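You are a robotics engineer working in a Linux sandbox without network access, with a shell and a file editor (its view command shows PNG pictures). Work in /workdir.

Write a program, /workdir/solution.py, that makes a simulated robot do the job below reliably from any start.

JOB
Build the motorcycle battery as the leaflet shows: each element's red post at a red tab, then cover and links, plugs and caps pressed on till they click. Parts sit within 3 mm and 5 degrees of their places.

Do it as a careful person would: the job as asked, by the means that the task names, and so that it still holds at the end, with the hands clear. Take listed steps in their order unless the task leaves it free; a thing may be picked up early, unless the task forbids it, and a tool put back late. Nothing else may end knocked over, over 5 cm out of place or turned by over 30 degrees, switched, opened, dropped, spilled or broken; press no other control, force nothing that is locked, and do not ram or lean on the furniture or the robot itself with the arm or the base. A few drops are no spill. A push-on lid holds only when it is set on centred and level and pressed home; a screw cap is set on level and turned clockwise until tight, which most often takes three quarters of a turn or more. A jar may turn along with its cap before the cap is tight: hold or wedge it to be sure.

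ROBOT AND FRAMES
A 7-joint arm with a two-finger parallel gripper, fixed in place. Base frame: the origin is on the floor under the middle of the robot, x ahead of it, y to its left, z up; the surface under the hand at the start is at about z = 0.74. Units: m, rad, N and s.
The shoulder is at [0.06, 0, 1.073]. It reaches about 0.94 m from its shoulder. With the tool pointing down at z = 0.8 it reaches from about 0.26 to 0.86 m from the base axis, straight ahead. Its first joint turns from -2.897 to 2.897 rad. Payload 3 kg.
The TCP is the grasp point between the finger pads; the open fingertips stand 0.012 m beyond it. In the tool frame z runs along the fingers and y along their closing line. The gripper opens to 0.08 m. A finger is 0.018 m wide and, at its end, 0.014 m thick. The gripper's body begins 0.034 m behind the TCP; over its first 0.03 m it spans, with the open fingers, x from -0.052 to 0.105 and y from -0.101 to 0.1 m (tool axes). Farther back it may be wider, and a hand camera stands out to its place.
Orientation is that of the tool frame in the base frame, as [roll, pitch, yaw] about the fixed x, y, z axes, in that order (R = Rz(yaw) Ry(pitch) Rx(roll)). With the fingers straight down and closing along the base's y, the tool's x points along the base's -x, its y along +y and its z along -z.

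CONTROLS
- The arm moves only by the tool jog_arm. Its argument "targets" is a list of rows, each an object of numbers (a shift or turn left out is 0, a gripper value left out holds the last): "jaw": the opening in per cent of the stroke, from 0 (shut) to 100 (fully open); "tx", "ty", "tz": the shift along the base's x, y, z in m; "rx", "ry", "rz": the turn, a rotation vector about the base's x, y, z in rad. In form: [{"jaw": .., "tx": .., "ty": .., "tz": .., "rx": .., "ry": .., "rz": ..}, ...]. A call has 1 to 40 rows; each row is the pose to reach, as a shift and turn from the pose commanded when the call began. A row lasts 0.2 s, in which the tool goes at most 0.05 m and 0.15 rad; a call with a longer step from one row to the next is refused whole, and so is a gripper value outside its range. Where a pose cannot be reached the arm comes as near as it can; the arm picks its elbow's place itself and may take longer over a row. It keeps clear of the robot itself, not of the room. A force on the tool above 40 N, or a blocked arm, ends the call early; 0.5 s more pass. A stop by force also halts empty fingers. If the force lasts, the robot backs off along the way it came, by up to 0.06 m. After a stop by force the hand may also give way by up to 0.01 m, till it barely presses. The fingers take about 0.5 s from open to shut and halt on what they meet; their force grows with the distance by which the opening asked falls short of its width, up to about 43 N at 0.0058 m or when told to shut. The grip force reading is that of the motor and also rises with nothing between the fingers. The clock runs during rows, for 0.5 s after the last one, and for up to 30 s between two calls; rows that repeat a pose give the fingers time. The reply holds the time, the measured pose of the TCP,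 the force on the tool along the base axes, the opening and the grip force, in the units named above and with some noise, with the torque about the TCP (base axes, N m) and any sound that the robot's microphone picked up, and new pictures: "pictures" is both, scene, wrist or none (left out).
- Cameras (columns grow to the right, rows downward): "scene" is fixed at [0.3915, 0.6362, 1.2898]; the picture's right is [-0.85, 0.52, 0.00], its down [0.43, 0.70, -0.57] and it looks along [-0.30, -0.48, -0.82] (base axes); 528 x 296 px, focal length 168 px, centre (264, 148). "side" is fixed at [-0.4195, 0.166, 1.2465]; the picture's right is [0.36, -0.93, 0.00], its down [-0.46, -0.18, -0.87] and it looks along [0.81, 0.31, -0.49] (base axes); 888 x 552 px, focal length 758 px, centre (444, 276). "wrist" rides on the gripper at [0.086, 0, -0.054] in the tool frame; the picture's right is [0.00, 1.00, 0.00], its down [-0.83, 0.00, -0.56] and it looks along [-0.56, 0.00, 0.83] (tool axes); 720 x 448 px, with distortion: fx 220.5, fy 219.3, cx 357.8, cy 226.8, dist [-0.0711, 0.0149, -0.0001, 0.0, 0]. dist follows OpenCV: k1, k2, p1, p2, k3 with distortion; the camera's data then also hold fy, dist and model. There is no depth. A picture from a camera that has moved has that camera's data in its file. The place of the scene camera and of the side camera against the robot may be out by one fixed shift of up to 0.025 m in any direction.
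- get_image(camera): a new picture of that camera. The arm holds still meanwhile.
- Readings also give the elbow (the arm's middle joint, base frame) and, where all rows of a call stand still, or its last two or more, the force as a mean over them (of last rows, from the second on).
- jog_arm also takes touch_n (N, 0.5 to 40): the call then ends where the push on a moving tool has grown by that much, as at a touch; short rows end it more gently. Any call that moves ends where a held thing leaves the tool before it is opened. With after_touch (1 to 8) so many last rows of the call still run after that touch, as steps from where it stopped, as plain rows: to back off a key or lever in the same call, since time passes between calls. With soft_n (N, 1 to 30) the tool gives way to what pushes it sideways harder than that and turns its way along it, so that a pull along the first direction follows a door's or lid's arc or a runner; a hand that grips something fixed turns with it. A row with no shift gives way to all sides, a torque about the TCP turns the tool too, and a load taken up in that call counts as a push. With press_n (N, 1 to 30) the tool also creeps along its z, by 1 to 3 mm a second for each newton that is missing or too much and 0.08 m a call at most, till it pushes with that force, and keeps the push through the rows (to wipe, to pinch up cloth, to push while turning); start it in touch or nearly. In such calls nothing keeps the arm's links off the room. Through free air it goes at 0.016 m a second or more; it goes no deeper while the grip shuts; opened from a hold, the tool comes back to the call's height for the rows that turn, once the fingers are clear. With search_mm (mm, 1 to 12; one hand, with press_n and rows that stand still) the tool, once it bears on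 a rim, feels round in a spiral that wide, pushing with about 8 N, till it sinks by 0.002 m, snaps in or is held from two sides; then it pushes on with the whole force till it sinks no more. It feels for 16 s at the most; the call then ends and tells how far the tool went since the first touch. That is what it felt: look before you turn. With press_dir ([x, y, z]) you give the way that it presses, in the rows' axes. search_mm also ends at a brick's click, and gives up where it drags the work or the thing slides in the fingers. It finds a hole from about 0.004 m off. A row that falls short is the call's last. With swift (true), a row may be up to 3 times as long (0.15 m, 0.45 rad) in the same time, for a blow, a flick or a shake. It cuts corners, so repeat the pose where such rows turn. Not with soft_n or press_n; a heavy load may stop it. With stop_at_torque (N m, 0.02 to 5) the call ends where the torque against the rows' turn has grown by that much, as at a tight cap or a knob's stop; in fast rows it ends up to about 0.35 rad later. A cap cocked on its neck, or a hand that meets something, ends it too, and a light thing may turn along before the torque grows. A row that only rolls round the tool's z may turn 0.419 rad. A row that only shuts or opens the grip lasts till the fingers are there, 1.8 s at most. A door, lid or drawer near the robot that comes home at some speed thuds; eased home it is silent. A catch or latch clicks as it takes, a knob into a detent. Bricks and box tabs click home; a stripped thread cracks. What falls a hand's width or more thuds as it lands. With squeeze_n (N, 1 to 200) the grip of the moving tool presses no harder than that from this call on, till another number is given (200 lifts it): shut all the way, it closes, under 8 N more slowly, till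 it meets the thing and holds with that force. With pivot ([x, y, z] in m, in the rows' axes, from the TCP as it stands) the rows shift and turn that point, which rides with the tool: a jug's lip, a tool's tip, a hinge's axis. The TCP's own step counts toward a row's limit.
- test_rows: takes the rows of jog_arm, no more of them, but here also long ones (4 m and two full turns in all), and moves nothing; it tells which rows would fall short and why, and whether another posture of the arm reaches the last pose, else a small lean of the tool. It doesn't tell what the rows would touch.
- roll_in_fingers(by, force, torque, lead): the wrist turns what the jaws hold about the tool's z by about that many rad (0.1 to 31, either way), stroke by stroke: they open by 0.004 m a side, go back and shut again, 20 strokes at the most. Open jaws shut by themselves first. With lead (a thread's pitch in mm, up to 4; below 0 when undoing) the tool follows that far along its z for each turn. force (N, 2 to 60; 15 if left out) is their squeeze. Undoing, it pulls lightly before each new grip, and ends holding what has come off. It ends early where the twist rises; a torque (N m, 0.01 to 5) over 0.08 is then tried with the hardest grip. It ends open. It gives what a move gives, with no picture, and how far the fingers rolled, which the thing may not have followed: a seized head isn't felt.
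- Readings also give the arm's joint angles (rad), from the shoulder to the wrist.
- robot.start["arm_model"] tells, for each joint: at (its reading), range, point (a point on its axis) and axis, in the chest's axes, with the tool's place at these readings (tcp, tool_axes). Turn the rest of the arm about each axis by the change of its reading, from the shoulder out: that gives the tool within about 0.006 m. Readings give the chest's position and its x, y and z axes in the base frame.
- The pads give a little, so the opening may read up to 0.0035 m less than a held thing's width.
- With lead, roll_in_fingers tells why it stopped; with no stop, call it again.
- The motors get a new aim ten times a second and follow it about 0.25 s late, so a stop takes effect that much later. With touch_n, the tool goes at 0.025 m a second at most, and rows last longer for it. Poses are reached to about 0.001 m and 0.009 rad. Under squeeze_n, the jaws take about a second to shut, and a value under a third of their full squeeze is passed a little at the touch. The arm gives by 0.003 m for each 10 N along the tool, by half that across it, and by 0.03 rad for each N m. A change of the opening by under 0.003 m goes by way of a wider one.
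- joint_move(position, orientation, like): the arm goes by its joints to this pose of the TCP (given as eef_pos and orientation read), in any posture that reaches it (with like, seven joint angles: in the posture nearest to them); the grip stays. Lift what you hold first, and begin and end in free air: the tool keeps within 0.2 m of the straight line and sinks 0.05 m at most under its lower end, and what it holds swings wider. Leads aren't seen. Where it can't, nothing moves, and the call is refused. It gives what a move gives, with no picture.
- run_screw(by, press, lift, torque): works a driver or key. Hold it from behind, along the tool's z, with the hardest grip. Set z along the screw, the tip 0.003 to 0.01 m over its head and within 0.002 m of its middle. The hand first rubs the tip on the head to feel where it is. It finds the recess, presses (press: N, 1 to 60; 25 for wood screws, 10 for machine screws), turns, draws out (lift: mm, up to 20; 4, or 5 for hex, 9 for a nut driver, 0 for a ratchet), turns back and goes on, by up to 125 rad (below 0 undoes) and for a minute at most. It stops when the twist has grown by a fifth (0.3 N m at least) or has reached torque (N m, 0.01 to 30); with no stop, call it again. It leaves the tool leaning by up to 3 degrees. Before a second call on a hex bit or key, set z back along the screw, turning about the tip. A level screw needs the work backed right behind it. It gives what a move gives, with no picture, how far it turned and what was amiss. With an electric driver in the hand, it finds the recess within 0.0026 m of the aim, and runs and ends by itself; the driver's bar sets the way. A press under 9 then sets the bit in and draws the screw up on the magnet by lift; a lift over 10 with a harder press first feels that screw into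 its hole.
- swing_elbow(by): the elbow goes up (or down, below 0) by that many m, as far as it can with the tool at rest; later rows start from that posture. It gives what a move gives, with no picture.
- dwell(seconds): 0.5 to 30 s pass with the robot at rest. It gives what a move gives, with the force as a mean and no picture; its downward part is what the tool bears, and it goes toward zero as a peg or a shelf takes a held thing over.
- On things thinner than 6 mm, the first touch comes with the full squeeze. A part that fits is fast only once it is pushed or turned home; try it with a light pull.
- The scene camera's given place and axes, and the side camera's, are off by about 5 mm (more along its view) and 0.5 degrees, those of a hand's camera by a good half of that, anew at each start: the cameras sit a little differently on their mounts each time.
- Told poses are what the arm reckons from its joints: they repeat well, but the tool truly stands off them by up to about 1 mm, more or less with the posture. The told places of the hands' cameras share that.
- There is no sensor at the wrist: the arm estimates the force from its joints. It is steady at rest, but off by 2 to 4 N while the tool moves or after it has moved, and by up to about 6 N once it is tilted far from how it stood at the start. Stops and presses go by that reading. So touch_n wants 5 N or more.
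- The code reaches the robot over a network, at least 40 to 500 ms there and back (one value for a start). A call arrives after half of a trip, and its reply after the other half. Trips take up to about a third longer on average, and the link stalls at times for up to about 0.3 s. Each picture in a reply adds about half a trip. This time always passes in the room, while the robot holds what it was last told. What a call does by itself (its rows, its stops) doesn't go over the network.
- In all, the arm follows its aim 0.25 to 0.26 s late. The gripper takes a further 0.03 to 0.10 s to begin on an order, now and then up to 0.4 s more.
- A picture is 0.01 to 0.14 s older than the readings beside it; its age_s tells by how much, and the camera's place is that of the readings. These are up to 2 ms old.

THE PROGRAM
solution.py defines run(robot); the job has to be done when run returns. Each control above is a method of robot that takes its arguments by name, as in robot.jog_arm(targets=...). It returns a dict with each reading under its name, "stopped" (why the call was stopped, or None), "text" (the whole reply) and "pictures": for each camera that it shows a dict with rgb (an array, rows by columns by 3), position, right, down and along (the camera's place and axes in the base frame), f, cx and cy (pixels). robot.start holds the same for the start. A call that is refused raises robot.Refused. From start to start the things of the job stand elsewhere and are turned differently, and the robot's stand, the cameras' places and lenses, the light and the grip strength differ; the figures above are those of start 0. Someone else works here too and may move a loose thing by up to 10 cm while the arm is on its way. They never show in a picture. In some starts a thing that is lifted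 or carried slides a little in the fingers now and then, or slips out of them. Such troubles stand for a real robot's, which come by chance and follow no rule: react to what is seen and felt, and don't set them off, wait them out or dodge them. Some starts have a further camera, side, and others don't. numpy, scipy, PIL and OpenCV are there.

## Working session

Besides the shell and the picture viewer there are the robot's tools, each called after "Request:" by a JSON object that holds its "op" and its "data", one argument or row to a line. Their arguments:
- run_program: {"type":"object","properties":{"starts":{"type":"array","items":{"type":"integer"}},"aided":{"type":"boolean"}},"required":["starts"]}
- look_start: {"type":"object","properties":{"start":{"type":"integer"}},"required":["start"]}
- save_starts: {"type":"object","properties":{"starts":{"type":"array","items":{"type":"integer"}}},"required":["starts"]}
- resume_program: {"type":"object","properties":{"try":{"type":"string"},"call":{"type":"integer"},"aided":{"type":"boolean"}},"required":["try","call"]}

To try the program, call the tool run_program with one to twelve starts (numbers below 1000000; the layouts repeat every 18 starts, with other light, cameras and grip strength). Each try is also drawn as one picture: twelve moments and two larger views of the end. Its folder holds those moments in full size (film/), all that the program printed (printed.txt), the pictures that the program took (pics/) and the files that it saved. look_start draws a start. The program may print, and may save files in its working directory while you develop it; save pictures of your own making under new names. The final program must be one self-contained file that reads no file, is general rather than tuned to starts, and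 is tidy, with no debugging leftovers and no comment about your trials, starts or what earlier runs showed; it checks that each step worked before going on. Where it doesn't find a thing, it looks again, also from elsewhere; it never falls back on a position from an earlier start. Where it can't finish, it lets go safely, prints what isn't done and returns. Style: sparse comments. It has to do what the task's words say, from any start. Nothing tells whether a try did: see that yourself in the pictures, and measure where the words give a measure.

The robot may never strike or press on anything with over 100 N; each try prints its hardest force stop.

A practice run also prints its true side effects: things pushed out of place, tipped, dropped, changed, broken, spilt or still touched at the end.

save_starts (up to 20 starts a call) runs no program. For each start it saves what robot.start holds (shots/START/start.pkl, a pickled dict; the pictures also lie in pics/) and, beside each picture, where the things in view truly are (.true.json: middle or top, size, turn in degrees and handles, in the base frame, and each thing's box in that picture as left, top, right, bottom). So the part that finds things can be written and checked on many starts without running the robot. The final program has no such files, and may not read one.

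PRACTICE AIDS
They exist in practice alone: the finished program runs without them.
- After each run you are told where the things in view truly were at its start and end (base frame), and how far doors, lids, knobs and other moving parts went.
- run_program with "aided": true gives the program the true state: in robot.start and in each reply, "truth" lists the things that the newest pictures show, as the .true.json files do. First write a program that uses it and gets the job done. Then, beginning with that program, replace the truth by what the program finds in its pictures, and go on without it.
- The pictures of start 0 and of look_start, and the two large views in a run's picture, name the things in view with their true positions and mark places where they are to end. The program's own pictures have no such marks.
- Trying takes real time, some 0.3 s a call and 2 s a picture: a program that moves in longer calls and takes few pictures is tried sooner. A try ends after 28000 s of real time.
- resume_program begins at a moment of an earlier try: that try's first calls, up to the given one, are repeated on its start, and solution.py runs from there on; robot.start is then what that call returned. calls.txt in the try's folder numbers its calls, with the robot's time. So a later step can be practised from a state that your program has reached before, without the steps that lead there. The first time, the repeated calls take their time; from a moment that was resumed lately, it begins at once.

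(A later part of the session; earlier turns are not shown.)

```bash
cd /workdir && cat src/a_geom.py src/b_models.py
```

```text
"""Builds the motorcycle battery of the leaflet, by the hand's camera and by touch.

The bench frame has its origin on the table under the middle of the case, x along the case and y away from the robot.
"""
import copy
import itertools
from dataclasses import dataclass, field
from functools import cached_property, lru_cache

import cv2
import numpy as np
from scipy.ndimage import grey_dilation
from scipy.spatial.transform import Rotation

MM = 0.001
UP = np.array([0.0, 0.0, 1.0])
TABLE = 0.74


class Trouble(Exception):
    """A step did not go as planned."""


# ---------------------------------------------------------------- poses

def pose(position=(0, 0, 0), rotvec=(0, 0, 0)):
    T = np.eye(4)
    T[:3, :3] = cv2.Rodrigues(np.array(rotvec, float))[0]
    T[:3, 3] = position
    return T


def shift(x=0.0, y=0.0, z=0.0):
    """A shift given in mm."""
    return pose(np.array([x, y, z]) * MM)


def turn(axis, degrees):
    return pose(rotvec=np.radians(degrees) * np.eye(3)["xyz".index(axis)])


def pointing(heading, tilt=0):
    """The tool pointing down, with its camera looking toward the heading and lowered by the tilt."""
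    return turn("z", heading) @ turn("y", 180 - tilt)


def inverse(T):
    return np.linalg.inv(T)


def carry(T, points):
    """Points moved by a pose, or by each of a stack of poses."""
    return points @ np.swapaxes(T[..., :3, :3], -1, -2) + (T[:3, 3] if T.ndim == 2 else T[:, None, :3, 3])


def rotvec(T):
    return Rotation.from_matrix(T[:3, :3]).as_rotvec()


def angle_between(A, B):
    return np.degrees(np.linalg.norm(rotvec(inverse(A) @ B)))


def distance(A, B):
    return np.linalg.norm(A[:3, 3] - B[:3, 3])


def bearing(v):
    return np.degrees(np.arctan2(v[1], v[0]))


def unit(v):
    v = np.asarray(v, float)
    return v / np.maximum(np.linalg.norm(v, axis=-1, keepdims=True), 1e-12)


def nudge(T, d):
    """T shifted by d[:3] and turned about its own origin by d[3:], both along the outer axes."""
    moved = pose(rotvec=d[3:]) @ T
    moved[:3, 3] = T[:3, 3] + d[:3]
    return moved


def grid(*axes):
    return np.stack(np.meshgrid(*axes, indexing="ij"), -1).reshape(-1, len(axes)).astype(float)


# ---------------------------------------------------------------- solid models (built in mm)

def rectangle(length, width, z, x=0.0, y=0.0):
    return np.array([[x + sx * length / 2, y + sy * width / 2, z]
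                     for sx, sy in ((-1, -1), (1, -1), (1, 1), (-1, 1))])


def circle(diameter, z, x=0.0, y=0.0, sides=24):
    a = np.arange(sides) * 2 * np.pi / sides
    return np.c_[x + diameter / 2 * np.cos(a), y + diameter / 2 * np.sin(a), np.full(sides, float(z))]


class Shape:
    """Convex solids, and the edges that a picture of them shows.

    A cue names the colour that an edge has on its inner side; edges without one aren't looked for.
    """

    def __init__(self, spacing=2.03):
        self.spacing = spacing
        self.solids, self.corners, self.bores, self.rows, self.cues = [], [], [], [], []

    def edge(self, a, b, face, other, cue, crease):
        count = max(1, round(np.linalg.norm(b - a) / self.spacing))
        for t in (np.arange(count) + 0.5) / count:
            self.rows.append(np.r_[(a + t * (b - a)) * MM, unit(b - a), face, other, crease])
            self.cues.append(cue)

    def solid(self, low, high, cue=None, creases=False, rims=(True, True)):
        """The hull of two level polygons, one above the other."""
        following = np.roll(np.arange(len(low)), -1)
        sides = unit(np.cross(low[following] - low, high - low))
        normals = np.vstack([sides, UP, -UP])
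        on_face = np.vstack([low, high[0], low[0]])
        self.solids.append((normals, np.sum(normals * on_face, 1) * MM, cue))
        self.corners.append(np.vstack([low, high]) * MM)
        for i, j in enumerate(following if cue else ()):
            self.edge(low[j], high[j], sides[i], sides[j], cue, False)
            if rims[0]:
                self.edge(low[j], low[i], -UP, sides[i], cue, False)
            if rims[1]:
                self.edge(high[i], high[j], UP, sides[i], cue, creases)
        return self

    def box(self, length, width, z0, z1, x=0.0, y=0.0, **options):
        return self.solid(rectangle(length, width, z0, x, y), rectangle(length, width, z1, x, y), **options)

    def cone(self, d0, d1, z0, z1, x=0.0, y=0.0, **options):
        return self.solid(circle(d0, z0, x, y), circle(d1, z1, x, y), **options)

    def mark(self, a, b, cue, normal=UP):
        """A line on a face; the cue lies to the left of the way from a to b."""
        self.edge(np.array(a, float), np.array(b, float), normal, 0 * UP, cue, False)
        return self

    def outline(self, points, cue):
        for a, b in zip(points, np.roll(points, -1, 0)):
            self.mark(a, b, cue)
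        return self

    def bore(self, diameter, z, x, y=0.0):
        self.bores.append(circle(diameter, z, x, y, 16) * MM)
        return self.outline(circle(diameter, z, x, y, 16), "dark")

    def done(self):
        rows = np.array(self.rows).reshape(-1, 13)
        self.points, self.along, self.face, self.other = (rows[:, i:i + 3] for i in (0, 3, 6, 9))
        self.crease, self.cues = rows[:, 12] > 0, np.array(self.cues)
        self.hull = np.vstack(self.corners)
        self.middle = (self.hull.min(0) + self.hull.max(0)) / 2
        self.radius = np.linalg.norm(self.hull - self.middle, axis=1).max()
        return self

    def hides(self, eye, points, margin=-0.2 * MM, only=None):
        """Which sight lines from the eye to the points (own axes) pass through the shape."""
        hidden = np.zeros(len(points), bool)
        rays = points - eye
        t = np.clip(rays @ (self.middle - eye) / np.sum(rays * rays, 1), 0, 1)
        near = np.flatnonzero(np.linalg.norm(eye + t[:, None] * rays - self.middle, axis=1) < self.radius + abs(margin))
        for normals, offsets, cue in self.solids:
            if not len(near) or only not in (None, cue):
                continue
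            rate = rays[near] @ normals.T
            t = (offsets + margin - normals @ eye) / np.where(np.abs(rate) < 1e-12, 1e-12, rate)
            enter = np.where(rate <= -1e-12, t, 0).max(1)
            leave = np.where(rate > -1e-12, t, 1).min(1)
            hidden[near] |= enter < np.minimum(leave, 1)
        return hidden

    def clearance(self, points):
        """About how far each point (own axes) is outside the shape."""
        return np.min([(points @ normals.T - offsets).max(-1) for normals, offsets, _ in self.solids], 0)


# ---------------------------------------------------------------- the things (origin under the middle)

CELLS = (np.arange(6) - 2.5) * 33
POST = 26
RIM = 105
STRIP_TOP = 13
OPEN_TO_TAKE, OPEN_TO_LEAVE, WIDE_OPEN = 12, 5.5, 80
STRIP_HOLES = (np.arange(6) - 2.5) * 45


def case_shape():
    shape = Shape(4.03).box(201, 101, 0, RIM).outline(rectangle(201, 101, RIM), "light")
    for x in CELLS:
        shape.outline(rectangle(30, 95, RIM, x), "dark")
    return shape.done()


def element_shape():
    shape = Shape().box(23.1, 91.3, 0, 78.4).box(17, 93, 0, 82.5)
    for side in (-1, 1):
        normal, x, y = np.array([side, 0.0, 0.0]), side * 11.55, side * 45.65
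        shape.mark((x, -y, 0), (x, y, 0), "either", normal)
        shape.mark((x, y, 12), (x, y, 78.4), "dark", normal).mark((x, -y, 78.4), (x, -y, 12), "dark", normal)
        for a, b in ((-44, -36), (-16, 16), (36, 44)):
            shape.mark((x, side * a, 78.4), (x, side * b, 78.4), "blue", normal)
    for y, cue in ((-POST, "red"), (POST, None)):
        shape.box(25.9, 15.6, 83.7, 90.8, y=y, cue=cue)
        shape.cone(8.7, 8.7, 90.8, 107.6, y=y, cue=cue, rims=(False, False))
        shape.cone(8.7, 4.4, 107.6, 113, y=y, cue=cue, rims=(False, True))
    return shape.outline(rectangle(25.9, 15.6, 90.8, y=POST), "either").done()


def cover_shape():
    shape = Shape(3.03).box(209, 109, 0, 15, cue="dark").box(196, 22, 15, 26, cue="dark", creases=True)
    shape.outline(circle(25, 15, CELLS[0], -POST), "red").outline(circle(25, 15, CELLS[-1], -POST), "blue")
    for x in CELLS:
        for y, z in ((-POST, 15), (0, 26), (POST, 15)):
            shape.bore(12, z, x, y)
    return shape.done()


def link_shape():
    shape = Shape(1.53).box(49.6, 16.8, 0, 7.6, cue="grey", creases=True)
    shape.solid(rectangle(20, 16.8, 7.6), rectangle(13, 16.8, 23), cue="grey", creases=True, rims=(False, True))
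    return shape.bore(11.5, 7.6, -16.5).bore(11.5, 7.6, 16.5).done()


def plug_shape():
    shape = Shape(1.53).cone(9, 9, 0, 8.7, cue="yellow", rims=(True, False)).cone(18.3, 18.3, 8.7, 24.9, cue="yellow")
    return shape.cone(18.3, 16, 24.9, 27, cue="yellow", rims=(False, True)).done()


def cap_shape(colour):
    return Shape(1.53).cone(19, 19, 0, 22.7, cue=colour).cone(19, 15, 22.7, 26, cue=colour, rims=(False, True)).done()


def strip_shape():
    shape = Shape(4.03).box(260, 32, 0, STRIP_TOP).outline(rectangle(260, 32, STRIP_TOP), "light")
    for x in STRIP_HOLES:
        shape.bore(12, STRIP_TOP, x)
    return shape.done()


def leaflet_shape():
    """A board that leans back on its stand, with its origin in the middle of its lower edge."""
    shape = Shape(12.03).solid(rectangle(430, 170, 0, y=85), rectangle(430, 12, 255, y=164))
    normal = unit([0, -255, 158])
    shape.mark((-213, 0, 1), (213, 0, 1), "light", normal)
    shape.mark((213, 0, 1), (213, 79, 128), "light", normal).mark((-213, 79, 128), (-213, 0, 1), "light", normal)
    return shape.done()


CASE, STRIP, LEAFLET = case_shape(), strip_shape(), leaflet_shape()
NEST = Shape().box(254, 152, 0, 9).box(222, 122, 0, 26).done()
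POCKET = Shape().box(50, 120, -5, 14).done()
NEXT_STATION = Shape().box(200, 700, 0, 150, x=640, y=100).done()


@lru_cache(None)
def hand_shape(opening):
    """What the hand hides from its own camera (tool axes), at an opening in whole mm."""
    shape = Shape().box(44, 204, -70, -34)
    for side in (-1, 1):
        inner = side * opening / 2
        shape.box(19, 15, -9, 12.5, y=inner + side * 7).box(22, 27, -35, -22, y=inner + side * 14)
        shape.solid(rectangle(22, 16, -22, y=inner + side * 19), rectangle(20, 12, -8, y=inner + side * 9))
    return shape.done()


def box_skin(low, high, step):
    """Points on the faces of a box."""
    axes = [np.linspace(a, b, 1 + int(np.ceil((b - a) / step))) for a, b in zip(low, high)]
    points = grid(*axes)
    return points[np.any(np.isclose(points, low) | np.isclose(points, high), 1)]


@lru_cache(None)
def hand_points(shut, opened):
    """Points on the hand (tool axes) while its jaws move between two openings, and which of them are fingertips."""
    a, b = shut / 2, opened / 2
    pad = box_skin((-9, a, -8), (9, b + 14, 12), 7)
    finger = np.vstack([pad, box_skin((-10, a + 6, -34), (10, b + 27, -18), 11)])
    rest = np.vstack([box_skin((-22, -101, -34), (22, 101, -34), 12), box_skin((-31, -102, -90), (31, 102, -48), 16),
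                      box_skin((-52, -18, -86), (-31, 18, -46), 12), box_skin((64, -22, -88), (110, 22, -66), 12),
                      box_skin((40, -22, -58), (96, 22, -46), 12), box_skin((-45, -45, -150), (45, 45, -100), 30)])
    points = np.vstack([finger, finger * [1, -1, 1], rest])
    return points * MM, points[:, 2] > -9


@dataclass(eq=False)
class Kind:
    """A sort of part, with the ways it may rest, be held and be set in (mm, degrees).

    Each grip gives the heading of the tool on the part, the part's width there, places for the TCP and a cost.
    The tool may lean so far when it sets the part in; flats are points, with their normals, to press on.
    """
    name: str
    shape: Shape
    grips: list
    angles: range
    spins: range
    entry: float
    cue: str = None
    clicks: bool = False
    lean: float = 31
    flats: list = ()

    @cached_property
    def rests(self):
        """Groups of poses on a level surface: upright, upside down and on its side."""
        def resting(R):
            corners = carry(R, self.shape.hull)
            return pose(-np.r_[carry(R, self.shape.middle)[:2], corners[:, 2].min()]) @ R
        yaws = range(0, 180, 12) if len(self.spins) == 2 else [0]
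        return [[turn("z", yaw) @ resting(turn("x", roll)) for yaw in span]
                for roll, span in ((0, yaws), (180, yaws), (90, range(0, 360, 15)))]

    @cached_property
    def grasps(self):
        """Tool poses on the part that give the pads enough hold, with the width and a cost for each."""
        groups = []
        for heading, width, holds, extra in self.grips:
            poses = np.array([turn("z", heading) @ shift(x, 0, z) @ pointing(0, angle)
                              for x, z in holds for angle in self.angles])
            pad = grid(np.arange(-8, 9), [width / 2 - 0.5], np.arange(-7, 12)) * MM
            hand = hand_points(width + 2, width + OPEN_TO_TAKE)[0]
            contact = np.array([np.sum(self.shape.clearance(carry(G, pad)) < 0) for G in poses])
            contact = contact * [self.shape.clearance(carry(G, hand)).min() > 0.5 * MM for G in poses]
            contact = contact / contact.max()
            aside = np.linalg.norm(poses[:, :2, 3], axis=1) / MM
            cost = extra + 2 * (1 - contact) + (aside / 70) ** 2 + aside / 100
            good = contact > (0.25 if extra else 0.45)
            groups.append((poses[good], np.full(good.sum(), width), cost[good]))
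        return tuple(np.concatenate(column) for column in zip(*groups))


ALL_ROUND = range(-180, 180, 5)
SMALL_HOLDS = np.vstack([grid([0], [24.5, 26, 27.5]), grid([-7.5, 7.5], [10, 17, 22])])
END_HOLDS = np.vstack([grid([0], [13.5, 15, 16.5]), grid([-7.5, 7.5], [4, 10, 16])])
RIB_HOLDS = grid([-80, -66, -45, -20, 0, 20, 45, 66, 80], [28, 29.5, 31])
POST_HOLDS = [(0, 107), (-4, 103), (4, 103)]
ELEMENT = Kind("element", element_shape(), [(heading, 60.7, POST_HOLDS, 0) for heading in (0, 180)],
               range(-130, 140, 10), range(1), 93, lean=3,
               flats=[(point, point * [1, 0, 0] / 11.5) for point in grid((-11.5, 11.5), [0], [42])])
COVER = Kind("cover", cover_shape(), [(heading, 22, RIB_HOLDS, 0) for heading in (0, 180)],
             range(-30, 50, 5), range(1), 26, lean=50,
             flats=[(point, UP) for point in grid(range(-92, 100, 46), (-42, 42), [15])])
LINK = Kind("link", link_shape(), [(0, 16.8, SMALL_HOLDS, 0), (90, 49.6, END_HOLDS, 2)],
            ALL_ROUND, range(0, 360, 180), 11, "grey")
PLUG = Kind("plug", plug_shape(), [(0, 18.3, SMALL_HOLDS, 0)], ALL_ROUND, range(0, 360, 10), 9, "yellow", clicks=True)
RED_CAP, BLUE_CAP = (Kind(f"{colour} cap", cap_shape(colour), [(0, 19, SMALL_HOLDS, 0)], ALL_ROUND, range(0, 360, 10),
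                          11, colour, clicks=True) for colour in ("red", "blue"))
SMALL_KINDS = (PLUG, RED_CAP, BLUE_CAP, LINK)
```

```bash
cd /workdir && cat src/c_vision.py
```

```text
# ---------------------------------------------------------------- pictures

NOMINAL_MOUNT = shift(86, 0, -54.7) @ turn("y", -34.2) @ turn("z", 90)
TABLE_COLOUR = np.array([195, 182, 150], np.float32)
EDGE_NOISE, BLEED = 0.7, 0.4


class View:
    """A picture from the hand's camera, with the tool's pose and opening when it was taken."""

    def __init__(self, picture, tool, width, mount, gain):
        self.rgb = picture["rgb"] * np.asarray(gain, np.float32)
        self.focal = np.array([picture["f"], picture.get("fy", picture["f"])])
        self.centre = np.array([picture["cx"], picture["cy"]]) - 0.5
        self.dist = np.asarray(picture.get("dist", np.zeros(5)), float)
        self.size = np.array(self.rgb.shape[1::-1])
        self.tool, self.hand = tool, hand_shape(round(width / MM))
        self.camera = tool @ mount
        self.masks = {}

    @property
    def eye(self):
        return self.camera[:3, 3]

    def mounted(self, mount):
        view = copy.copy(self)
        view.camera = self.tool @ mount
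        return view

    def bend(self, xy):
        k1, k2, p1, p2, k3 = self.dist
        x, y = xy[..., 0], xy[..., 1]
        r2 = np.minimum(x * x + y * y, 9.0)
        radial = 1 + r2 * (k1 + r2 * (k2 + r2 * k3))
        return np.stack([x * radial + 2 * p1 * x * y + p2 * (r2 + 2 * x * x),
                         y * radial + p1 * (r2 + 2 * y * y) + 2 * p2 * x * y], -1)

    def project(self, points):
        q = (points - self.eye) @ self.camera[:3, :3]
        return self.bend(q[..., :2] / np.maximum(q[..., 2:], 1e-3)) * self.focal + self.centre

    def on_level(self, pixels, z):
        """Where the sight lines of the pixels reach a height."""
        bent = (np.asarray(pixels, float) - self.centre) / self.focal
        xy = bent.copy()
        for _ in range(10):
            xy += bent - self.bend(xy)
        rays = np.concatenate([xy, np.ones_like(xy[..., :1])], -1) @ self.camera[:3, :3].T
        return self.eye + rays * (z - self.eye[2]) / np.minimum(rays[..., 2:], -1e-3)

    def inside(self, pixels, border=3):
        return np.all((pixels >= border) & (pixels <= self.size - 1 - border), -1)

    def sample(self, pixels):
        pixels = np.asarray(pixels, np.float32)
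        return cv2.remap(self.rgb, pixels[..., 0], pixels[..., 1], cv2.INTER_CUBIC, borderMode=cv2.BORDER_REPLICATE)

    def hidden(self, points, blockers, margin=0.7 * MM):
        hidden = ~self.inside(self.project(points))
        for shape, T in [(self.hand, self.tool), *blockers]:
            back = inverse(T)
            hidden |= shape.hides(carry(back, self.eye), carry(back, points), margin)
        return hidden

    def coloured(self, cue):
        r, g, b = np.moveaxis(cv2.GaussianBlur(self.rgb, (0, 0), 0.7), -1, 0)
        total = r + g + b + 30
        if cue == "red":
            return (r - g) / total > 0.17
        if cue == "blue":
            return (b - r) / total > 0.12
        if cue == "yellow":
            return ((g - b) / total > 0.15) & (g > 0.6 * r)
        return ((b - r > -0.048 * total) | (total < 240) & (b - r > -0.07 * total)) & (b - r < 0.1 * total)

    def blobs(self, cue, least=5):
        """The middles of the patches of a colour."""
        _, _, stats, middles = cv2.connectedComponentsWithStats(self.coloured(cue).astype(np.uint8))
        return middles[1:][stats[1:, cv2.CC_STAT_AREA] >= least]

    def silhouette(self, shape, T, border=3, bores=True):
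        """A small image of the shape, 1 inside and -1 in a band around it, and the pixel of its first corner."""
        pixels = [self.project(carry(T, corners)) for corners in shape.corners]
        low = np.floor(np.vstack(pixels).min(0)).astype(int) - border
        size = np.minimum(np.ceil(np.vstack(pixels).max(0)).astype(int) + border + 1 - low, 300)

        def drawn(polygons):
            fine = np.zeros(3 * size[::-1], np.uint8)
            for corners in polygons:
                cv2.fillConvexPoly(fine, cv2.convexHull(np.round(3 * (corners - low) + 1).astype(np.int32)), 1)
            return fine[1::3, 1::3].astype(np.float32)

        inner, holes = drawn(pixels), drawn(self.project(carry(T, rim)) for rim in shape.bores if bores)
        return inner * (2 - holes) - cv2.dilate(inner, np.ones((2 * border - 1,) * 2, np.uint8)), low


def window(image, low, size):
    """A part of an image, with zeros beyond its border."""
    return cv2.warpAffine(image, np.float32([[1, 0, -low[0]], [0, 1, -low[1]]]), (int(size[0]), int(size[1])),
                          flags=cv2.INTER_NEAREST)


def likeness(mask, template):
    """How well a silhouette fits at each place of a mask (1 coloured, -1 not, 0 out of sight); 1 is a perfect fit."""
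    inner = np.maximum(template, 0)
    filled = cv2.matchTemplate(mask, inner, cv2.TM_CCORR)
    spilled = cv2.matchTemplate(np.maximum(mask, 0), inner - template, cv2.TM_CCORR)
    return (filled - spilled) / max(inner.sum(), 1)


def cue_level(cue, rgb):
    """How much of the cue a colour has, in steps of about one clear edge."""
    r, g, b = np.moveaxis(np.maximum(rgb, 0), -1, 0)
    total = r + g + b + 30
    if cue in ("light", "dark", "either"):
        return np.log(total) * (-10 if cue == "dark" else 10)
    if cue == "grey":
        return 25 * (b - r) / total
    return {"red": 12 * (r - g), "blue": 12 * (b - r), "yellow": 18 * (g - b)}[cue] / (total + 250)


def visible_edges(view, shape, T, blockers):
    """The edge points that the view should show: their indices, the ways into the shape, and their cues."""
    eye = carry(inverse(T), view.eye)
    sight = unit(eye - shape.points)
    front, second = np.sum(shape.face * sight, 1), np.sum(shape.other * sight, 1)
    marks = ~shape.other.any(1)
    contour = np.where(marks, front > 0.2, front * second < 0)
    crease = shape.crease & (front > 0.15) & (second > 0.15)
    index = np.flatnonzero(contour | crease)
    index = index[~shape.hides(eye, shape.points[index])]
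    index = index[~view.hidden(carry(T, shape.points[index]), blockers)]
    inward = np.where((front[index] > 0)[:, None], np.cross(shape.face[index], shape.along[index]),
                      np.cross(shape.along[index], shape.other[index]))
    # A contour that has more of the same colour right behind it doesn't show.
    outward = unit(np.cross(shape.along[index], sight[index]))
    outward *= -np.sign(np.sum(outward * inward, 1))[:, None]
    beyond = eye + 3 * (shape.points[index] + 0.8 * MM * outward - eye)
    keep = np.ones(len(index), bool)
    for cue in set(shape.cues[index]):
        same = (shape.cues[index] == cue) & ~marks[index] & ~crease[index]
        keep[same] = ~shape.hides(eye, beyond[same], 0, cue)
    return index[keep], inward[keep], np.where(crease[index], "light", shape.cues[index])[keep]


def find_edges(view, shape, T, blockers, reach):
    """Edge points of the shape, the pixels where the view shows them, their outward normals there, how clear they
    are, and how much lighter their inner side is."""
    index, inward, cues = visible_edges(view, shape, T, blockers)
    points = shape.points[index]
    if not len(points):
        return points, np.zeros((0, 2)), np.zeros((0, 2)), np.zeros(0), np.zeros(0)
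    pixels = view.project(carry(T, points))
    tangent = unit(view.project(carry(T, points + 1e-4 * shape.along[index])) - pixels)
    normal = tangent[:, ::-1] * [1, -1]
    normal *= -np.sign(np.sum(normal * (view.project(carry(T, points + 1e-4 * inward)) - pixels), 1))[:, None]
    steps = np.arange(-reach - 2, reach + 2.01, 0.5)
    line = pixels[:, None] + steps[:, None] * normal[:, None]
    profile = sum(view.sample(line + k * tangent[:, None]) for k in (-0.8, 0, 0.8)) / 3
    slope = np.linalg.norm(profile[:, 2:] - profile[:, :-2], axis=2)
    contrast = np.zeros((len(points), len(steps) - 8))
    for cue in set(cues):
        level = cue_level(cue, profile[cues == cue])
        wide, narrow = level[:, 1:-7] - level[:, 7:-1], 2.5 * (level[:, 3:-5] - level[:, 5:-3])
        sign = np.sign(wide) if cue == "either" else 1
        contrast[cues == cue] = np.minimum(sign * wide, sign * narrow)
    before, here, after = slope[:, 2:-4], slope[:, 3:-3], slope[:, 4:-2]
    strength = np.clip(contrast, 0, 1) * np.clip(here / 10, 0, 1) * ((here >= before) & (here > after))
    merit = strength * (1 + 0.15 * np.log1p(np.maximum(contrast, 0))) * np.exp(-0.5 * (steps[4:-4] / reach) ** 2)
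    best = np.arange(len(points)), merit.argmax(1)
    fine = 0.25 * (after - before)[best] / np.maximum((2 * here - before - after)[best], 1e-6)
    offset = steps[4:-4][best[1]] + np.clip(fine, -0.3, 0.3)
    light = cue_level("light", profile)
    return (points, pixels + offset[:, None] * normal, normal, strength[best],
            np.tanh((light[:, :-8] - light[:, 8:])[best] / 10))


def adjust(scene, count, reaches):
    """Fit count unknowns, each thought to be within about 1 of 0, to the edges in pictures.

    scene(x) lists (view, shape, pose, blockers). Gives x, the share of edge points that were met, and their number.
    One more unknown tells how far light areas bleed into dark ones.
    """
    count += 1
    x = np.zeros(count)
    for reach in reaches:
        found = [find_edges(*item, reach) for item in scene(x[:-1])]
        strength, lighter = (np.concatenate([edges[i] for edges in found]) for i in (3, 4))

        def misses(y):
            return BLEED * y[-1] * lighter + np.concatenate(
                [np.sum((view.project(carry(T, points)) - pixels) * normal, 1)
                 for (view, _, T, _), (points, pixels, normal, _, _) in zip(scene(y[:-1]), found)])

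        miss = misses(x)
        slopes = np.array([misses(x + step) - miss for step in 0.01 * np.eye(count)]).T / 0.01
        for scale in (0.7, 0.4, 0.25, 0.25):
            weight = strength / (1 + (miss / (scale * reach)) ** 2) ** 2 / EDGE_NOISE ** 2
            step = -np.linalg.solve(slopes.T @ (slopes * weight[:, None]) + np.eye(count),
                                    slopes.T @ (weight * miss) + x)
            x, miss = x + step, miss + slopes @ step
    return x[:-1], np.sum(np.minimum(1, 2 * strength) * (np.abs(miss) < 0.8)) / max(len(miss), 1), len(miss)


def in_si(spread):
    return np.r_[np.array(spread[:3]) * MM, np.radians(spread[3:])]


def fit(views, shape, T, spread, blockers=(), reaches=(4, 2.5, 1.5), pivot=None):
    """Fit a pose that may be off by the spread (mm, degrees) along and about the pivot's axes."""
    pivot = pose(carry(T, shape.middle)) if pivot is None else pivot
    ways, local = np.diag(in_si(spread))[np.nonzero(spread)], inverse(pivot) @ T

    def moved(x):
        return pivot @ pose(*np.split(x @ ways, 2)) @ local

    x, support, count = adjust(lambda x: [(view, shape, moved(x), blockers) for view in views], len(ways), reaches)
    return moved(x), support, count


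def sweep(views, shape, poses, blockers, offset=4 * MM):
    """The one among many poses at which the shape is most clearly lighter than what is around its marks."""
    light = np.flatnonzero(shape.cues == "light")
    light = light[::max(1, len(light) // 30)]
    inward = np.cross(shape.face[light], shape.along[light])
    probes = np.vstack([shape.points[light] + offset * inward, shape.points[light] - offset * inward])
    score = np.zeros(len(poses))
    for view in views:
        level = np.where(table_in_sight(view, blockers, 20) > 0, cue_level("light", view.rgb), np.nan)
        level = np.pad(level, 1, constant_values=np.nan)
        for part in np.array_split(np.arange(len(poses)), 1 + len(poses) // 5000):
            pixels = np.clip(view.project(carry(poses[part], probes)) + 1.5, 0, view.size + 1).astype(int)
            inner, outer = np.split(level[pixels[..., 1], pixels[..., 0]], 2, axis=1)
            score[part] += np.nansum(np.clip(inner - outer, -1, 1), 1)
    return poses[score.argmax()]


def table_in_sight(view, blockers, height, within=None):
    """A mask of the pixels whose sight lines come down to a height (mm) over the table unhindered."""
    columns, rows = (np.arange(1.5, size, 4) for size in view.size)
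    points = view.on_level(grid(rows, columns)[:, ::-1], TABLE + height * MM)
    free = np.ones(len(points), bool) if within is None else within(points)
    free[free] = ~view.hidden(points[free], blockers, 2.5 * MM)
    free = free.reshape(len(rows), len(columns)).astype(np.float32)
    return cv2.resize(free, tuple(view.size), interpolation=cv2.INTER_NEAREST)
```

```bash
cd /workdir && cat src/d_world.py src/e_arm.py
```

```text
# ---------------------------------------------------------------- what stands where

SIGHT_RANGE = 0.4


@dataclass(eq=False)
class Thing:
    kind: Kind
    pose: np.ndarray
    views: list = field(default_factory=list)

    @property
    def body(self):
        return self.kind.shape, self.pose

    @property
    def middle(self):
        return carry(self.pose, self.kind.shape.middle)

    def overlaps(self, other):
        if np.linalg.norm(self.middle - other.middle) > self.kind.shape.radius + other.kind.shape.radius:
            return False
        return other.kind.shape.clearance(carry(inverse(other.pose) @ self.pose, self.kind.shape.points)).min() < -4 * MM


def find_case(view):
    """The bench frame, from the pattern of the red tabs on the case; None if the view doesn't show it."""
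    tabs = np.c_[CELLS, [-49, 49] * 3] * MM @ [1, 1j]
    spots = view.on_level(view.blobs("red", 4), TABLE + (RIM - 4) * MM)[:, :2] @ [1, 1j]
    guesses = []
    for a, b in itertools.permutations(spots, 2):
        for first in (0, 2) if abs(abs(b - a) - 66 * MM) < 8 * MM else ():
            expected = a + (tabs - tabs[first]) * (b - a) / abs(b - a)
            nearest = spots[np.abs(expected[:, None] - spots).argmin(1)]
            met = np.abs(nearest - expected) < 14 * MM
            if met.sum() >= 4:
                along = np.sum((nearest[met] - nearest[met].mean()) * np.conj(tabs[met] - tabs[met].mean()))
                along /= abs(along)
                guesses.append((met.sum(), np.mean(nearest[met] - tabs[met] * along), along))
    fits = []
    for _, middle, along in sorted(guesses, key=lambda guess: -guess[0])[:12]:
        along *= np.sign((middle * np.conj(along)).imag)
        guess = pose((middle.real, middle.imag, TABLE), UP * np.angle(along))
        bench, support, count = fit([view], CASE, guess, (8, 8, 3, 0, 0, 3), reaches=(6, 4, 2.5, 1.5))
        if support > 0.55 and count > 250:
            fits.append((support, pose(UP * (TABLE - bench[2, 3])) @ bench))
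    return max(fits, key=lambda result: result[0], default=(0, None))[1]


def white_balance(view, bench):
    spots = carry(bench, grid(range(-150, 400, 10), range(-200, 100, 10), [0]) * MM)
    spots = spots[~view.hidden(spots, [(CASE, bench)])]
    return TABLE_COLOUR / np.median(view.sample(view.project(spots)[None])[0], 0)


def calibrate(views, bench):
    """The camera's true mount and the bench frame, from views of the empty case with the tool turned many ways."""
    mount_spread, bench_spread = in_si((3, 3, 3, 0.4, 0.4, 0.4)), in_si((8, 8, 0, 0, 0, 2))

    def solved(x):
        return nudge(NOMINAL_MOUNT, x[:6] * mount_spread), nudge(bench, x[6:] * bench_spread)

    def scene(x):
        mount, frame = solved(x)
        return [(view.mounted(mount), CASE, frame, []) for view in views]

    x, support, _ = adjust(scene, 12, (12, 9, 6, 4, 3, 2, 1.5, 1.5))
    return (*solved(x), support)


def element_probes():
    """Points on an element with their normals, and what they should show: red, blue stripes or neither."""
    red = np.vstack([grid([-11, 0, 11], [-POST - 6, -POST + 6], [88]), grid([0], [-POST], [95, 100, 105, 110])])
    groups = [(red, 0 * UP, (1, 0)), (red * [1, -1, 1], 0 * UP, (-0.5, -0.5)),
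              (grid([-6, 6], [-42, -12, 0, 12, 42], [81]), UP, (-0.5, 1))]
    for side in (-1, 1):
        groups += [(grid([-6, 6], [side * 46], range(10, 80, 15)), (0, side, 0), (0, 0.7)),
                   (grid([side * 11.5], [-38, 0, 38], [10, 40, 70]), (side, 0, 0), (-0.3, -0.5))]
    return [np.vstack([np.broadcast_to(group[i], (len(group[0]), len(group[i]) if i else 3)) for group in groups])
            for i in range(3)]


def leaning_guesses(view, pixel):
    """Poses, leaning or lying ones too, of an element whose red strap is at a pixel; the likeliest come first."""
    points, normals, shown = element_probes()
    r, g, b = np.moveaxis(cv2.GaussianBlur(view.rgb, (0, 0), 2), -1, 0)
    maps = np.clip(np.dstack([5 * (r - g), 40 * (b - r)]) / (r + g + b + 30)[..., None], 0, 1)
    strap, random = np.array([0, -POST, 93]) * MM, np.random.default_rng(0)

    def placed(x):
        poses = np.tile(np.eye(4), (len(x), 1, 1))
        poses[:, :3, :3] = (Rotation.from_rotvec(x[:, :3] * [1, 1, 0]) * Rotation.from_rotvec(x[:, :3] * UP)).as_matrix()
        height = -carry(poses, ELEMENT.shape.hull[::3] - strap)[..., 2].min(1) + np.clip(x[:, 3], 0, 15) * MM
        poses[:, :3, 3] = view.on_level(pixel + x[:, 4:], TABLE + height[:, None]) - poses[:, :3, :3] @ strap
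        return poses

    def score(x):
        poses = placed(x)
        probes = carry(poses, points * MM)
        facing = np.sum(unit(view.eye - probes) * (normals @ np.swapaxes(poses[:, :3, :3], 1, 2)), -1)
        column, row = np.moveaxis(np.clip(view.project(probes) + 0.5, 0, view.size - 1).astype(int), -1, 0)
        return np.sum(np.sum(maps[row, column] * shown, -1) * np.where(normals.any(1), facing > 0.1, 1), 1)

    x = np.c_[grid(*[np.linspace(-1.5, 1.5, 11)] * 2, np.arange(24) * np.pi / 12, [5]), np.zeros((121 * 24, 2))]
    x = x[np.argsort(-score(x))[:12]]
    for spread in np.geomspace(1, 0.2, 6):
        tries = x[:, None] + spread * random.normal(size=(len(x), 80, 6)) * [0.12, 0.12, 0.12, 4, 3, 3]
        scores = score(tries.reshape(-1, 6)).reshape(len(x), -1)
        x = np.take_along_axis(tries, np.argsort(-scores)[:, :8, None], 1).mean(1)
    return placed(x[np.argsort(-score(x))[:8]])


def fit_large(view, kind, guesses, blockers, reaches):
    """The best fit of an element or the cover from several guesses; one that comes out nearly level is made level."""
    fits = [fit([view], kind.shape, T, (4, 4, 3, 3, 3, 4), blockers, reaches) for T in guesses]
    T, support, count = max(fits, key=lambda result: result[1] * min(result[2], 120))
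    if T[2, 2] > np.cos(np.radians(4)):
        levels = TABLE + np.array([0, 5] if kind is ELEMENT else [0]) * MM
        top = carry(T, kind.shape.hull.max(0) * UP)
        level = pose(np.r_[top[:2], levels[np.abs(levels - T[2, 3]).argmin()]]) @ turn("z", bearing(T[:3, 0]))
        upright = fit([view], kind.shape, level, (3, 3, 0, 0, 0, 2), blockers)
        if upright[1] > support - 0.1:
            return upright
    return T, support, count


class World:
    """The bench with its fixtures, the loose parts on it and the parts that are built in."""

    def __init__(self, bench, views):
        self.bench, self.case, self.cover = bench, bench, None
        self.loose, self.built, self.holes = [], [], []
        self.fixtures = [(CASE, bench), (NEST, bench), (NEXT_STATION, bench)]
        self.front_edge, self.tape = self.find_front_edge(views[0]), self.find_tape(views)
        self.find_fixture(views, LEAFLET, range(-300, 400, 12), range(120, 340, 4), np.arange(-30, 31, 1.5))
        strip = self.find_fixture(views, STRIP, range(-200, 400, 4), range(-220, -80, 3), (-3, 0, 3))
        if strip is not None:
            self.holes = [strip @ shift(x, 0, STRIP_TOP - 8.7) for x in STRIP_HOLES]

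    def find_front_edge(self, view):
        ys = np.arange(-400, -160, 2)
        pixels = view.project(carry(self.bench, grid(ys, np.arange(-100, 300, 10), [0])[:, [1, 0, 2]] * MM))
        pixels = pixels.reshape(len(ys), -1, 2)
        level = cue_level("yellow", view.sample(pixels)) - cue_level("yellow", TABLE_COLOUR)
        other = np.mean(view.inside(pixels) & (np.abs(level) > 0.3), 1) > 0.5
        return ys[other].max(initial=ys[0])

    def find_tape(self, views):
        """The x of the yellow line that runs across the bench."""
        xs, ys = np.arange(300, 540, 2), np.arange(-220, 100, 10)
        points = carry(self.bench, grid(xs, ys, [0]) * MM)
        yellow = np.zeros(len(points))
        for view in views:
            column, row = np.clip(view.project(points) + 0.5, 0, view.size - 1).astype(int).T
            yellow += view.coloured("yellow")[row, column] & ~view.hidden(points, self.fixtures[:2])
        yellow = np.convolve(yellow.reshape(len(xs), -1).sum(1), np.ones(7), "same")
        return xs[yellow.argmax()] if yellow.max() > 50 else np.inf

    def find_fixture(self, views, shape, xs, ys, yaws):
        poses = np.repeat([self.bench @ turn("z", yaw) for yaw in yaws], len(xs) * len(ys), 0)
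        poses[:, :3, 3] = np.tile(carry(self.bench, grid(xs, ys, [0]) * MM), (len(yaws), 1))
        guess = sweep(views, shape, poses, self.fixtures)
        T, support, _ = fit(views, shape, guess, (8, 8, 0, 0, 0, 2), self.fixtures, (6, 4, 2.5, 2))
        self.debug = getattr(self, "debug", []) + [(inverse(self.bench) @ T, support)]
        if support < 0.3:
            return None
        self.fixtures.append((shape, T))
        return T

    def bodies(self, but=()):
        return self.fixtures + [thing.body for thing in self.loose + self.built if thing not in but]

    def blockers(self, but=None):
        """All bodies but the small loose parts."""
        things = self.built + self.of_kind(ELEMENT) + self.of_kind(COVER)
        return self.fixtures + [thing.body for thing in things if thing is not but]

    def of_kind(self, kind):
        return [thing for thing in self.loose if thing.kind is kind]

    def on_bench(self, points, beyond=0):
        x, y, _ = np.moveaxis(carry(inverse(self.bench), points) / MM, -1, 0)
        return (np.abs(x - 55) < 485) & (y > self.front_edge + 4 - beyond) & (y < 400)

    def observe(self, view, held=()):
        """Bring the loose parts up to date with what the view shows."""
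        self.follow_large(view, list(held))
        for kind in SMALL_KINDS:
            self.follow_small(view, kind, self.blockers() + list(held))

    def follow_large(self, view, held):
        for thing in self.of_kind(ELEMENT) + self.of_kind(COVER):
            if np.linalg.norm(thing.middle - view.eye) < SIGHT_RANGE:
                T, support, count = fit_large(view, thing.kind, [thing.pose], self.blockers(thing) + held, (4, 2.5, 1.5))
                if count > 100 and support > 0.6:
                    thing.pose, thing.views = T, [view]
                    self.note_pocket(thing)
                elif count > 80 and support < 0.5:
                    self.loose.remove(thing)
        for kind, guesses, needed in self.large_guesses(view, held):
            T, support, count = fit_large(view, kind, guesses, self.blockers() + held, (8, 6, 4, 2.5, 1.5))
            if support > needed and count > 120 and all(distance(T, t.pose) > 15 * MM for t in self.of_kind(kind)):
                self.loose = [t for t in self.loose if kind.shape.clearance(carry(inverse(T), t.middle)) > 3 * MM]
                self.loose.append(Thing(kind, T, [view]))
                self.note_pocket(self.loose[-1])

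    def note_pocket(self, thing):
        """An element that stands level, just above the table, shows where a pocket of the rack is."""
        T = thing.pose
        if thing.kind is ELEMENT and T[2, 2] > 0.9999 and abs(T[2, 3] - TABLE - 5 * MM) < MM:
            others = [(shape, P) for shape, P in self.fixtures if shape is not POCKET or distance(T, P) > 30 * MM]
            self.fixtures = others + [(POCKET, T)]

    def missing(self, kind):
        return {ELEMENT: 6, COVER: 1}[kind] > sum(thing.kind is kind for thing in self.loose + self.built)

    def large_guesses(self, view, held):
        """Poses of the cover and of elements that would account for red and blue patches not yet explained."""
        def unexplained(pixels, height):
            spots = view.on_level(pixels, TABLE + height * MM)
            spots = spots[self.on_bench(spots) & (np.linalg.norm(spots - view.eye, axis=1) < SIGHT_RANGE + 0.15)]
            return spots[~view.hidden(spots, self.blockers() + held, 5 * MM)]

        for red, blue in itertools.product(*(unexplained(view.blobs(cue, 20), 15) for cue in ("red", "blue"))):
            if self.missing(COVER) and abs(np.linalg.norm(blue - red) - 165 * MM) < 10 * MM:
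                yield COVER, [pose((red + blue) / 2) @ turn("z", bearing(blue - red)) @ shift(0, POST, -15)], 0.55
        for pixel in view.blobs("red", 120)[:, None]:
            for strap in unexplained(pixel, 97) if self.missing(ELEMENT) else ():
                yaws = bearing(self.bench[:3, 0]) + np.arange(4) * 90
                yield ELEMENT, [pose(strap) @ turn("z", yaw) @ shift(0, POST, -92) for yaw in yaws], 0.65
        for pixel in view.blobs("red", 120)[:, None]:
            if self.missing(ELEMENT) and len(unexplained(pixel, 60)):
                yield ELEMENT, leaning_guesses(view, pixel[0]), 0.75

    def colour_mask(self, view, cue, blockers):
        """1 where the view shows the colour on the table, -1 where it doesn't, 0 where it can't tell."""
        height, beyond = (0, 0) if cue == "grey" else (STRIP_TOP + 3, 30)
        if height not in view.masks:
            view.masks[height] = table_in_sight(view, blockers, height, lambda points: self.on_bench(points, beyond) & (
                np.linalg.norm(points - view.eye, axis=1) < SIGHT_RANGE + 0.05))
        mask = np.where(view.coloured(cue), 1, -1).astype(np.float32) * view.masks[height]
        if cue == "yellow":
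            pixels = np.argwhere(mask > 0)
            x = carry(inverse(self.bench), view.on_level(pixels[:, ::-1], TABLE))[:, 0] / MM
            mask[tuple(pixels[np.abs(x - self.tape) < 11].T)] = 0
        if cue == "grey":
            mask[(mask < 0) & (cv2.dilate(view.coloured("yellow").astype(np.uint8), np.ones((5, 5))) > 0)] = -0.3
        return mask

    def follow_small(self, view, kind, blockers):
        mask = view.masks[kind.cue] = self.colour_mask(view, kind.cue, blockers)
        known, seen = self.of_kind(kind), []
        left = mask.copy()
        patches = cv2.morphologyEx((mask > 0).astype(np.uint8), cv2.MORPH_CLOSE, np.ones((5, 5)))
        _, labels, stats, _ = cv2.connectedComponentsWithStats(patches)
        for label in np.flatnonzero(stats[:, cv2.CC_STAT_AREA] >= 50)[1:]:
            for _ in range(6):
                pixels = np.argwhere((labels == label) & (left > 0))[:, ::-1]
                thing = self.recognise(view, kind, left, pixels, blockers) if len(pixels) >= 50 else None
                if thing is None or any(np.linalg.norm(thing.middle - other.middle) < 15 * MM for other in seen):
                    break
                seen.append(thing)
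                template, low = view.silhouette(*thing.body, bores=False)
                left[window(np.abs(template), -low, view.size) > 0] = 0
        for thing in known:
            replaced = any(np.linalg.norm(thing.middle - new.middle) < 15 * MM for new in seen)
            if replaced or self.match(view, *thing.body, left) < -0.4:
                self.loose.remove(thing)
        self.loose = [old for old in self.loose if not (old.kind.cue and any(old.overlaps(new) for new in seen))] + seen

    def match(self, view, shape, T, mask):
        """From 1, where the view shows just this silhouette, through 0, where it can't tell, to -1."""
        if not view.inside(view.project(carry(T, shape.middle))):
            return 0.0
        template, low = view.silhouette(shape, T)
        return likeness(window(mask, low, template.shape[::-1]), template)[0, 0]

    def best_rest(self, view, kind, rests, mask, pixel, slack):
        """The rest pose and place, within slack pixels of one pixel, whose silhouette fits the mask best."""
        middle = kind.shape.middle
        height = TABLE + carry(rests[0], middle)[2]
        spot = pose(np.r_[view.on_level(pixel, height)[:2], TABLE])
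        best = -np.inf, None, None
        for rest in rests:
            template, low = view.silhouette(kind.shape, spot @ rest)
            scores = likeness(window(mask, low - slack, np.array(template.shape[::-1]) + 2 * slack), template)
            if scores.max() > best[0]:
                best = scores.max(), rest, pixel + np.unravel_index(scores.argmax(), scores.shape)[::-1] - slack
        score, rest, pixel = best
        return score, pose(np.r_[view.on_level(pixel, height)[:2], TABLE]) @ rest, pixel

    def recognise(self, view, kind, mask, pixels, blockers):
        """The part that accounts best for some of the pixels of a patch, if there is one."""
        own = np.minimum(mask, 0)
        own[pixels[:, 1], pixels[:, 0]] = 1
        slack = np.ptp(pixels, axis=0) // 2 + 2
        pixel = (pixels.min(0) + pixels.max(0)) / 2
        if slack.max() > 100:
            return None
        score, T, pixel = self.best_rest(view, kind, kind.rests[0][::2], own, pixel, slack)
        if score < 0.05 or np.linalg.norm(T[:3, 3] - view.eye) > SIGHT_RANGE:
            return None
        guesses = [self.best_rest(view, kind, rests, own, pixel, 6)[1] for rests in kind.rests]
        if kind is PLUG:
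            guesses += [hole for hole in self.holes if distance(hole, guesses[0]) < 15 * MM]
        earlier = [old for thing in self.of_kind(kind) if distance(thing.pose, T) < 35 * MM for old in thing.views]
        earlier = list(dict.fromkeys(earlier))
        options = []
        for rank, guess in enumerate(guesses):
            yaw = 8 if rank == 2 or kind is LINK else 0
            T, support, _ = fit([view], kind.shape, guess, (2, 2, 0, 0, 0, yaw), blockers, (3, 2, 1.5))
            scores = [self.match(old, kind.shape, T, old.masks[kind.cue]) for old in earlier]
            score = self.match(view, kind.shape, T, view.masks[kind.cue])
            merit = score + 0.5 * support + (np.mean(np.maximum(scores, 0)) if scores else 0) + (0.1, 0, 0, 0.1)[rank]
            if score > 0.2 and support > 0.4 and score + support > 0.95:
                options.append((merit, T, [old for old, s in zip(earlier, scores) if s > 0.3], (rank, score, support)))
        if not options:
            return None
        _, T, views, dbg = max(options, key=lambda option: option[0])
        thing = Thing(kind, T, views[:2] + views[2:][-1:] + [view])
        thing.debug = dbg, [(o[3][0], round(o[0], 2)) for o in options]
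        return thing


# ---------------------------------------------------------------- the arm

SHOULDER = np.array([0.06, 0.0, 1.073])
MIDDLE_ROLL = 45


def tool_pose(reply):
    return pose(reply["eef_pos"], Rotation.from_euler("xyz", reply["orientation"]).as_rotvec())


def attitude(T):
    """A tool pose as position, lean and heading; the heading lies within the range of the last joint."""
    lean = unit(np.cross(-UP, T[:3, 2])) * np.arccos(np.clip(-T[2, 2], -1, 1))
    middle = bearing(T[:3, 3] - SHOULDER) + MIDDLE_ROLL
    heading = (bearing((pose(rotvec=-lean) @ T)[:3, 0]) - middle) % 360 - 180 + middle
    return np.r_[T[:3, 3], lean, np.radians(heading)]


def between(A, B, stride=40 * MM, swing=0.13):
    """Tool poses from A (left out) to B, with a short first and last step."""
    a, b = attitude(A), attitude(B)
    length = max(np.linalg.norm(b[:3] - a[:3]) / stride, (np.linalg.norm(b[3:6] - a[3:6]) + abs(b[6] - a[6])) / swing)
    steps = np.r_[0.5, np.ones(max(0, int(np.ceil(length)) - 1)), 0.5] if length > 0.5 else np.ones(1)
    ways = a + np.outer(np.cumsum(steps) / steps.sum(), b - a)
    return [pose(way[:3], way[3:6]) @ pointing(np.degrees(way[6])) for way in ways]


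class Arm:
    def __init__(self, robot):
        self.robot, self.clicked = robot, 0
        self.note(robot.start)

    def note(self, reply):
        self.reply, self.pose, self.width = reply, tool_pose(reply), reply["width"]
        self.clicked += self.heard("snap") - self.heard("pop")

    def rows(self, poses):
        rows, turned = [], np.zeros(3)
        for T in poses:
            short = rotvec(T @ inverse(self.pose))
            turned = min(short, short - 2 * np.pi * unit(short), key=lambda way: np.linalg.norm(way - turned))
            move = np.r_[T[:3, 3] - self.pose[:3, 3], turned]
            rows.append(dict(zip(("tx", "ty", "tz", "rx", "ry", "rz"), move.tolist())))
        return rows

    def send(self, poses, opening=None, **options):
        jaw = {} if opening is None else {"jaw": float(np.clip(100 * opening / WIDE_OPEN, 0, 100))}
        try:
            self.note(self.robot.jog_arm(targets=[{**row, **jaw} for row in self.rows(poses)], **options))
        except self.robot.Refused as refusal:
            raise Trouble(f"a move was refused: {refusal}") from refusal

    def move(self, *goals, stride=40 * MM, opening=None, look=False):
        """Go through free air by way of the goals, resting a moment at each."""
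        goals = list(goals)
        while goals:
            poses, last = [], self.pose
            while goals:
                leg = between(last, goals[0], stride) + goals[:1]
                fitting = list(itertools.takewhile(lambda T: angle_between(self.pose, T) < 160, leg))[:40 - len(poses)]
                poses += fitting
                if len(fitting) < len(leg):
                    break
                last = goals.pop(0)
            self.send(poses, opening, **({"pictures": "wrist"} if look and not goals else {}))
            if self.reply["stopped"] or distance(self.pose, poses[-1]) > 10 * MM:
                raise Trouble(f"the arm stopped short: {self.reply['stopped']}")

    def settle(self, goal, opening=None):
        """Go straight across and then straight down to a pose close by, to within a fraction of a mm."""
        self.move(pose(UP * max(0, self.pose[2, 3] - goal[2, 3])) @ goal, goal, stride=20 * MM, opening=opening)
        for _ in range(2):
            if np.linalg.norm((self.pose - goal)[:2, 3]) > 0.6 * MM or angle_between(self.pose, goal) > 0.7:
                self.move(goal)

    def lower(self, depth, force, stride, up=UP):
        """Go down until a touch; tells whether there was one."""
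        floor = self.pose[2, 3] - depth
        while self.pose[2, 3] > floor + stride:
            left = self.pose[2, 3] - floor
            drops = np.minimum(stride * np.arange(1, 1 + min(40, int(np.ceil(left / stride)))), left)
            self.send([pose(-up * drop) @ self.pose for drop in drops], touch_n=force)
            if self.reply["stopped"] or drops[-1] == left:
                break
        return bool(self.reply["stopped"])

    def grip(self, opening, **options):
        self.send([self.pose] * 3, opening, **options)

    def heard(self, sound):
        return str(self.reply.get("heard", "")).count(sound)

    def can_reach(self, *goals):
        poses, last = [], self.pose
        for goal in goals:
            poses, last = poses + between(last, goal, 0.2, 0.7), goal
        return "every row is in reach" in self.robot.test_rows(targets=self.rows(poses))["text"]
```

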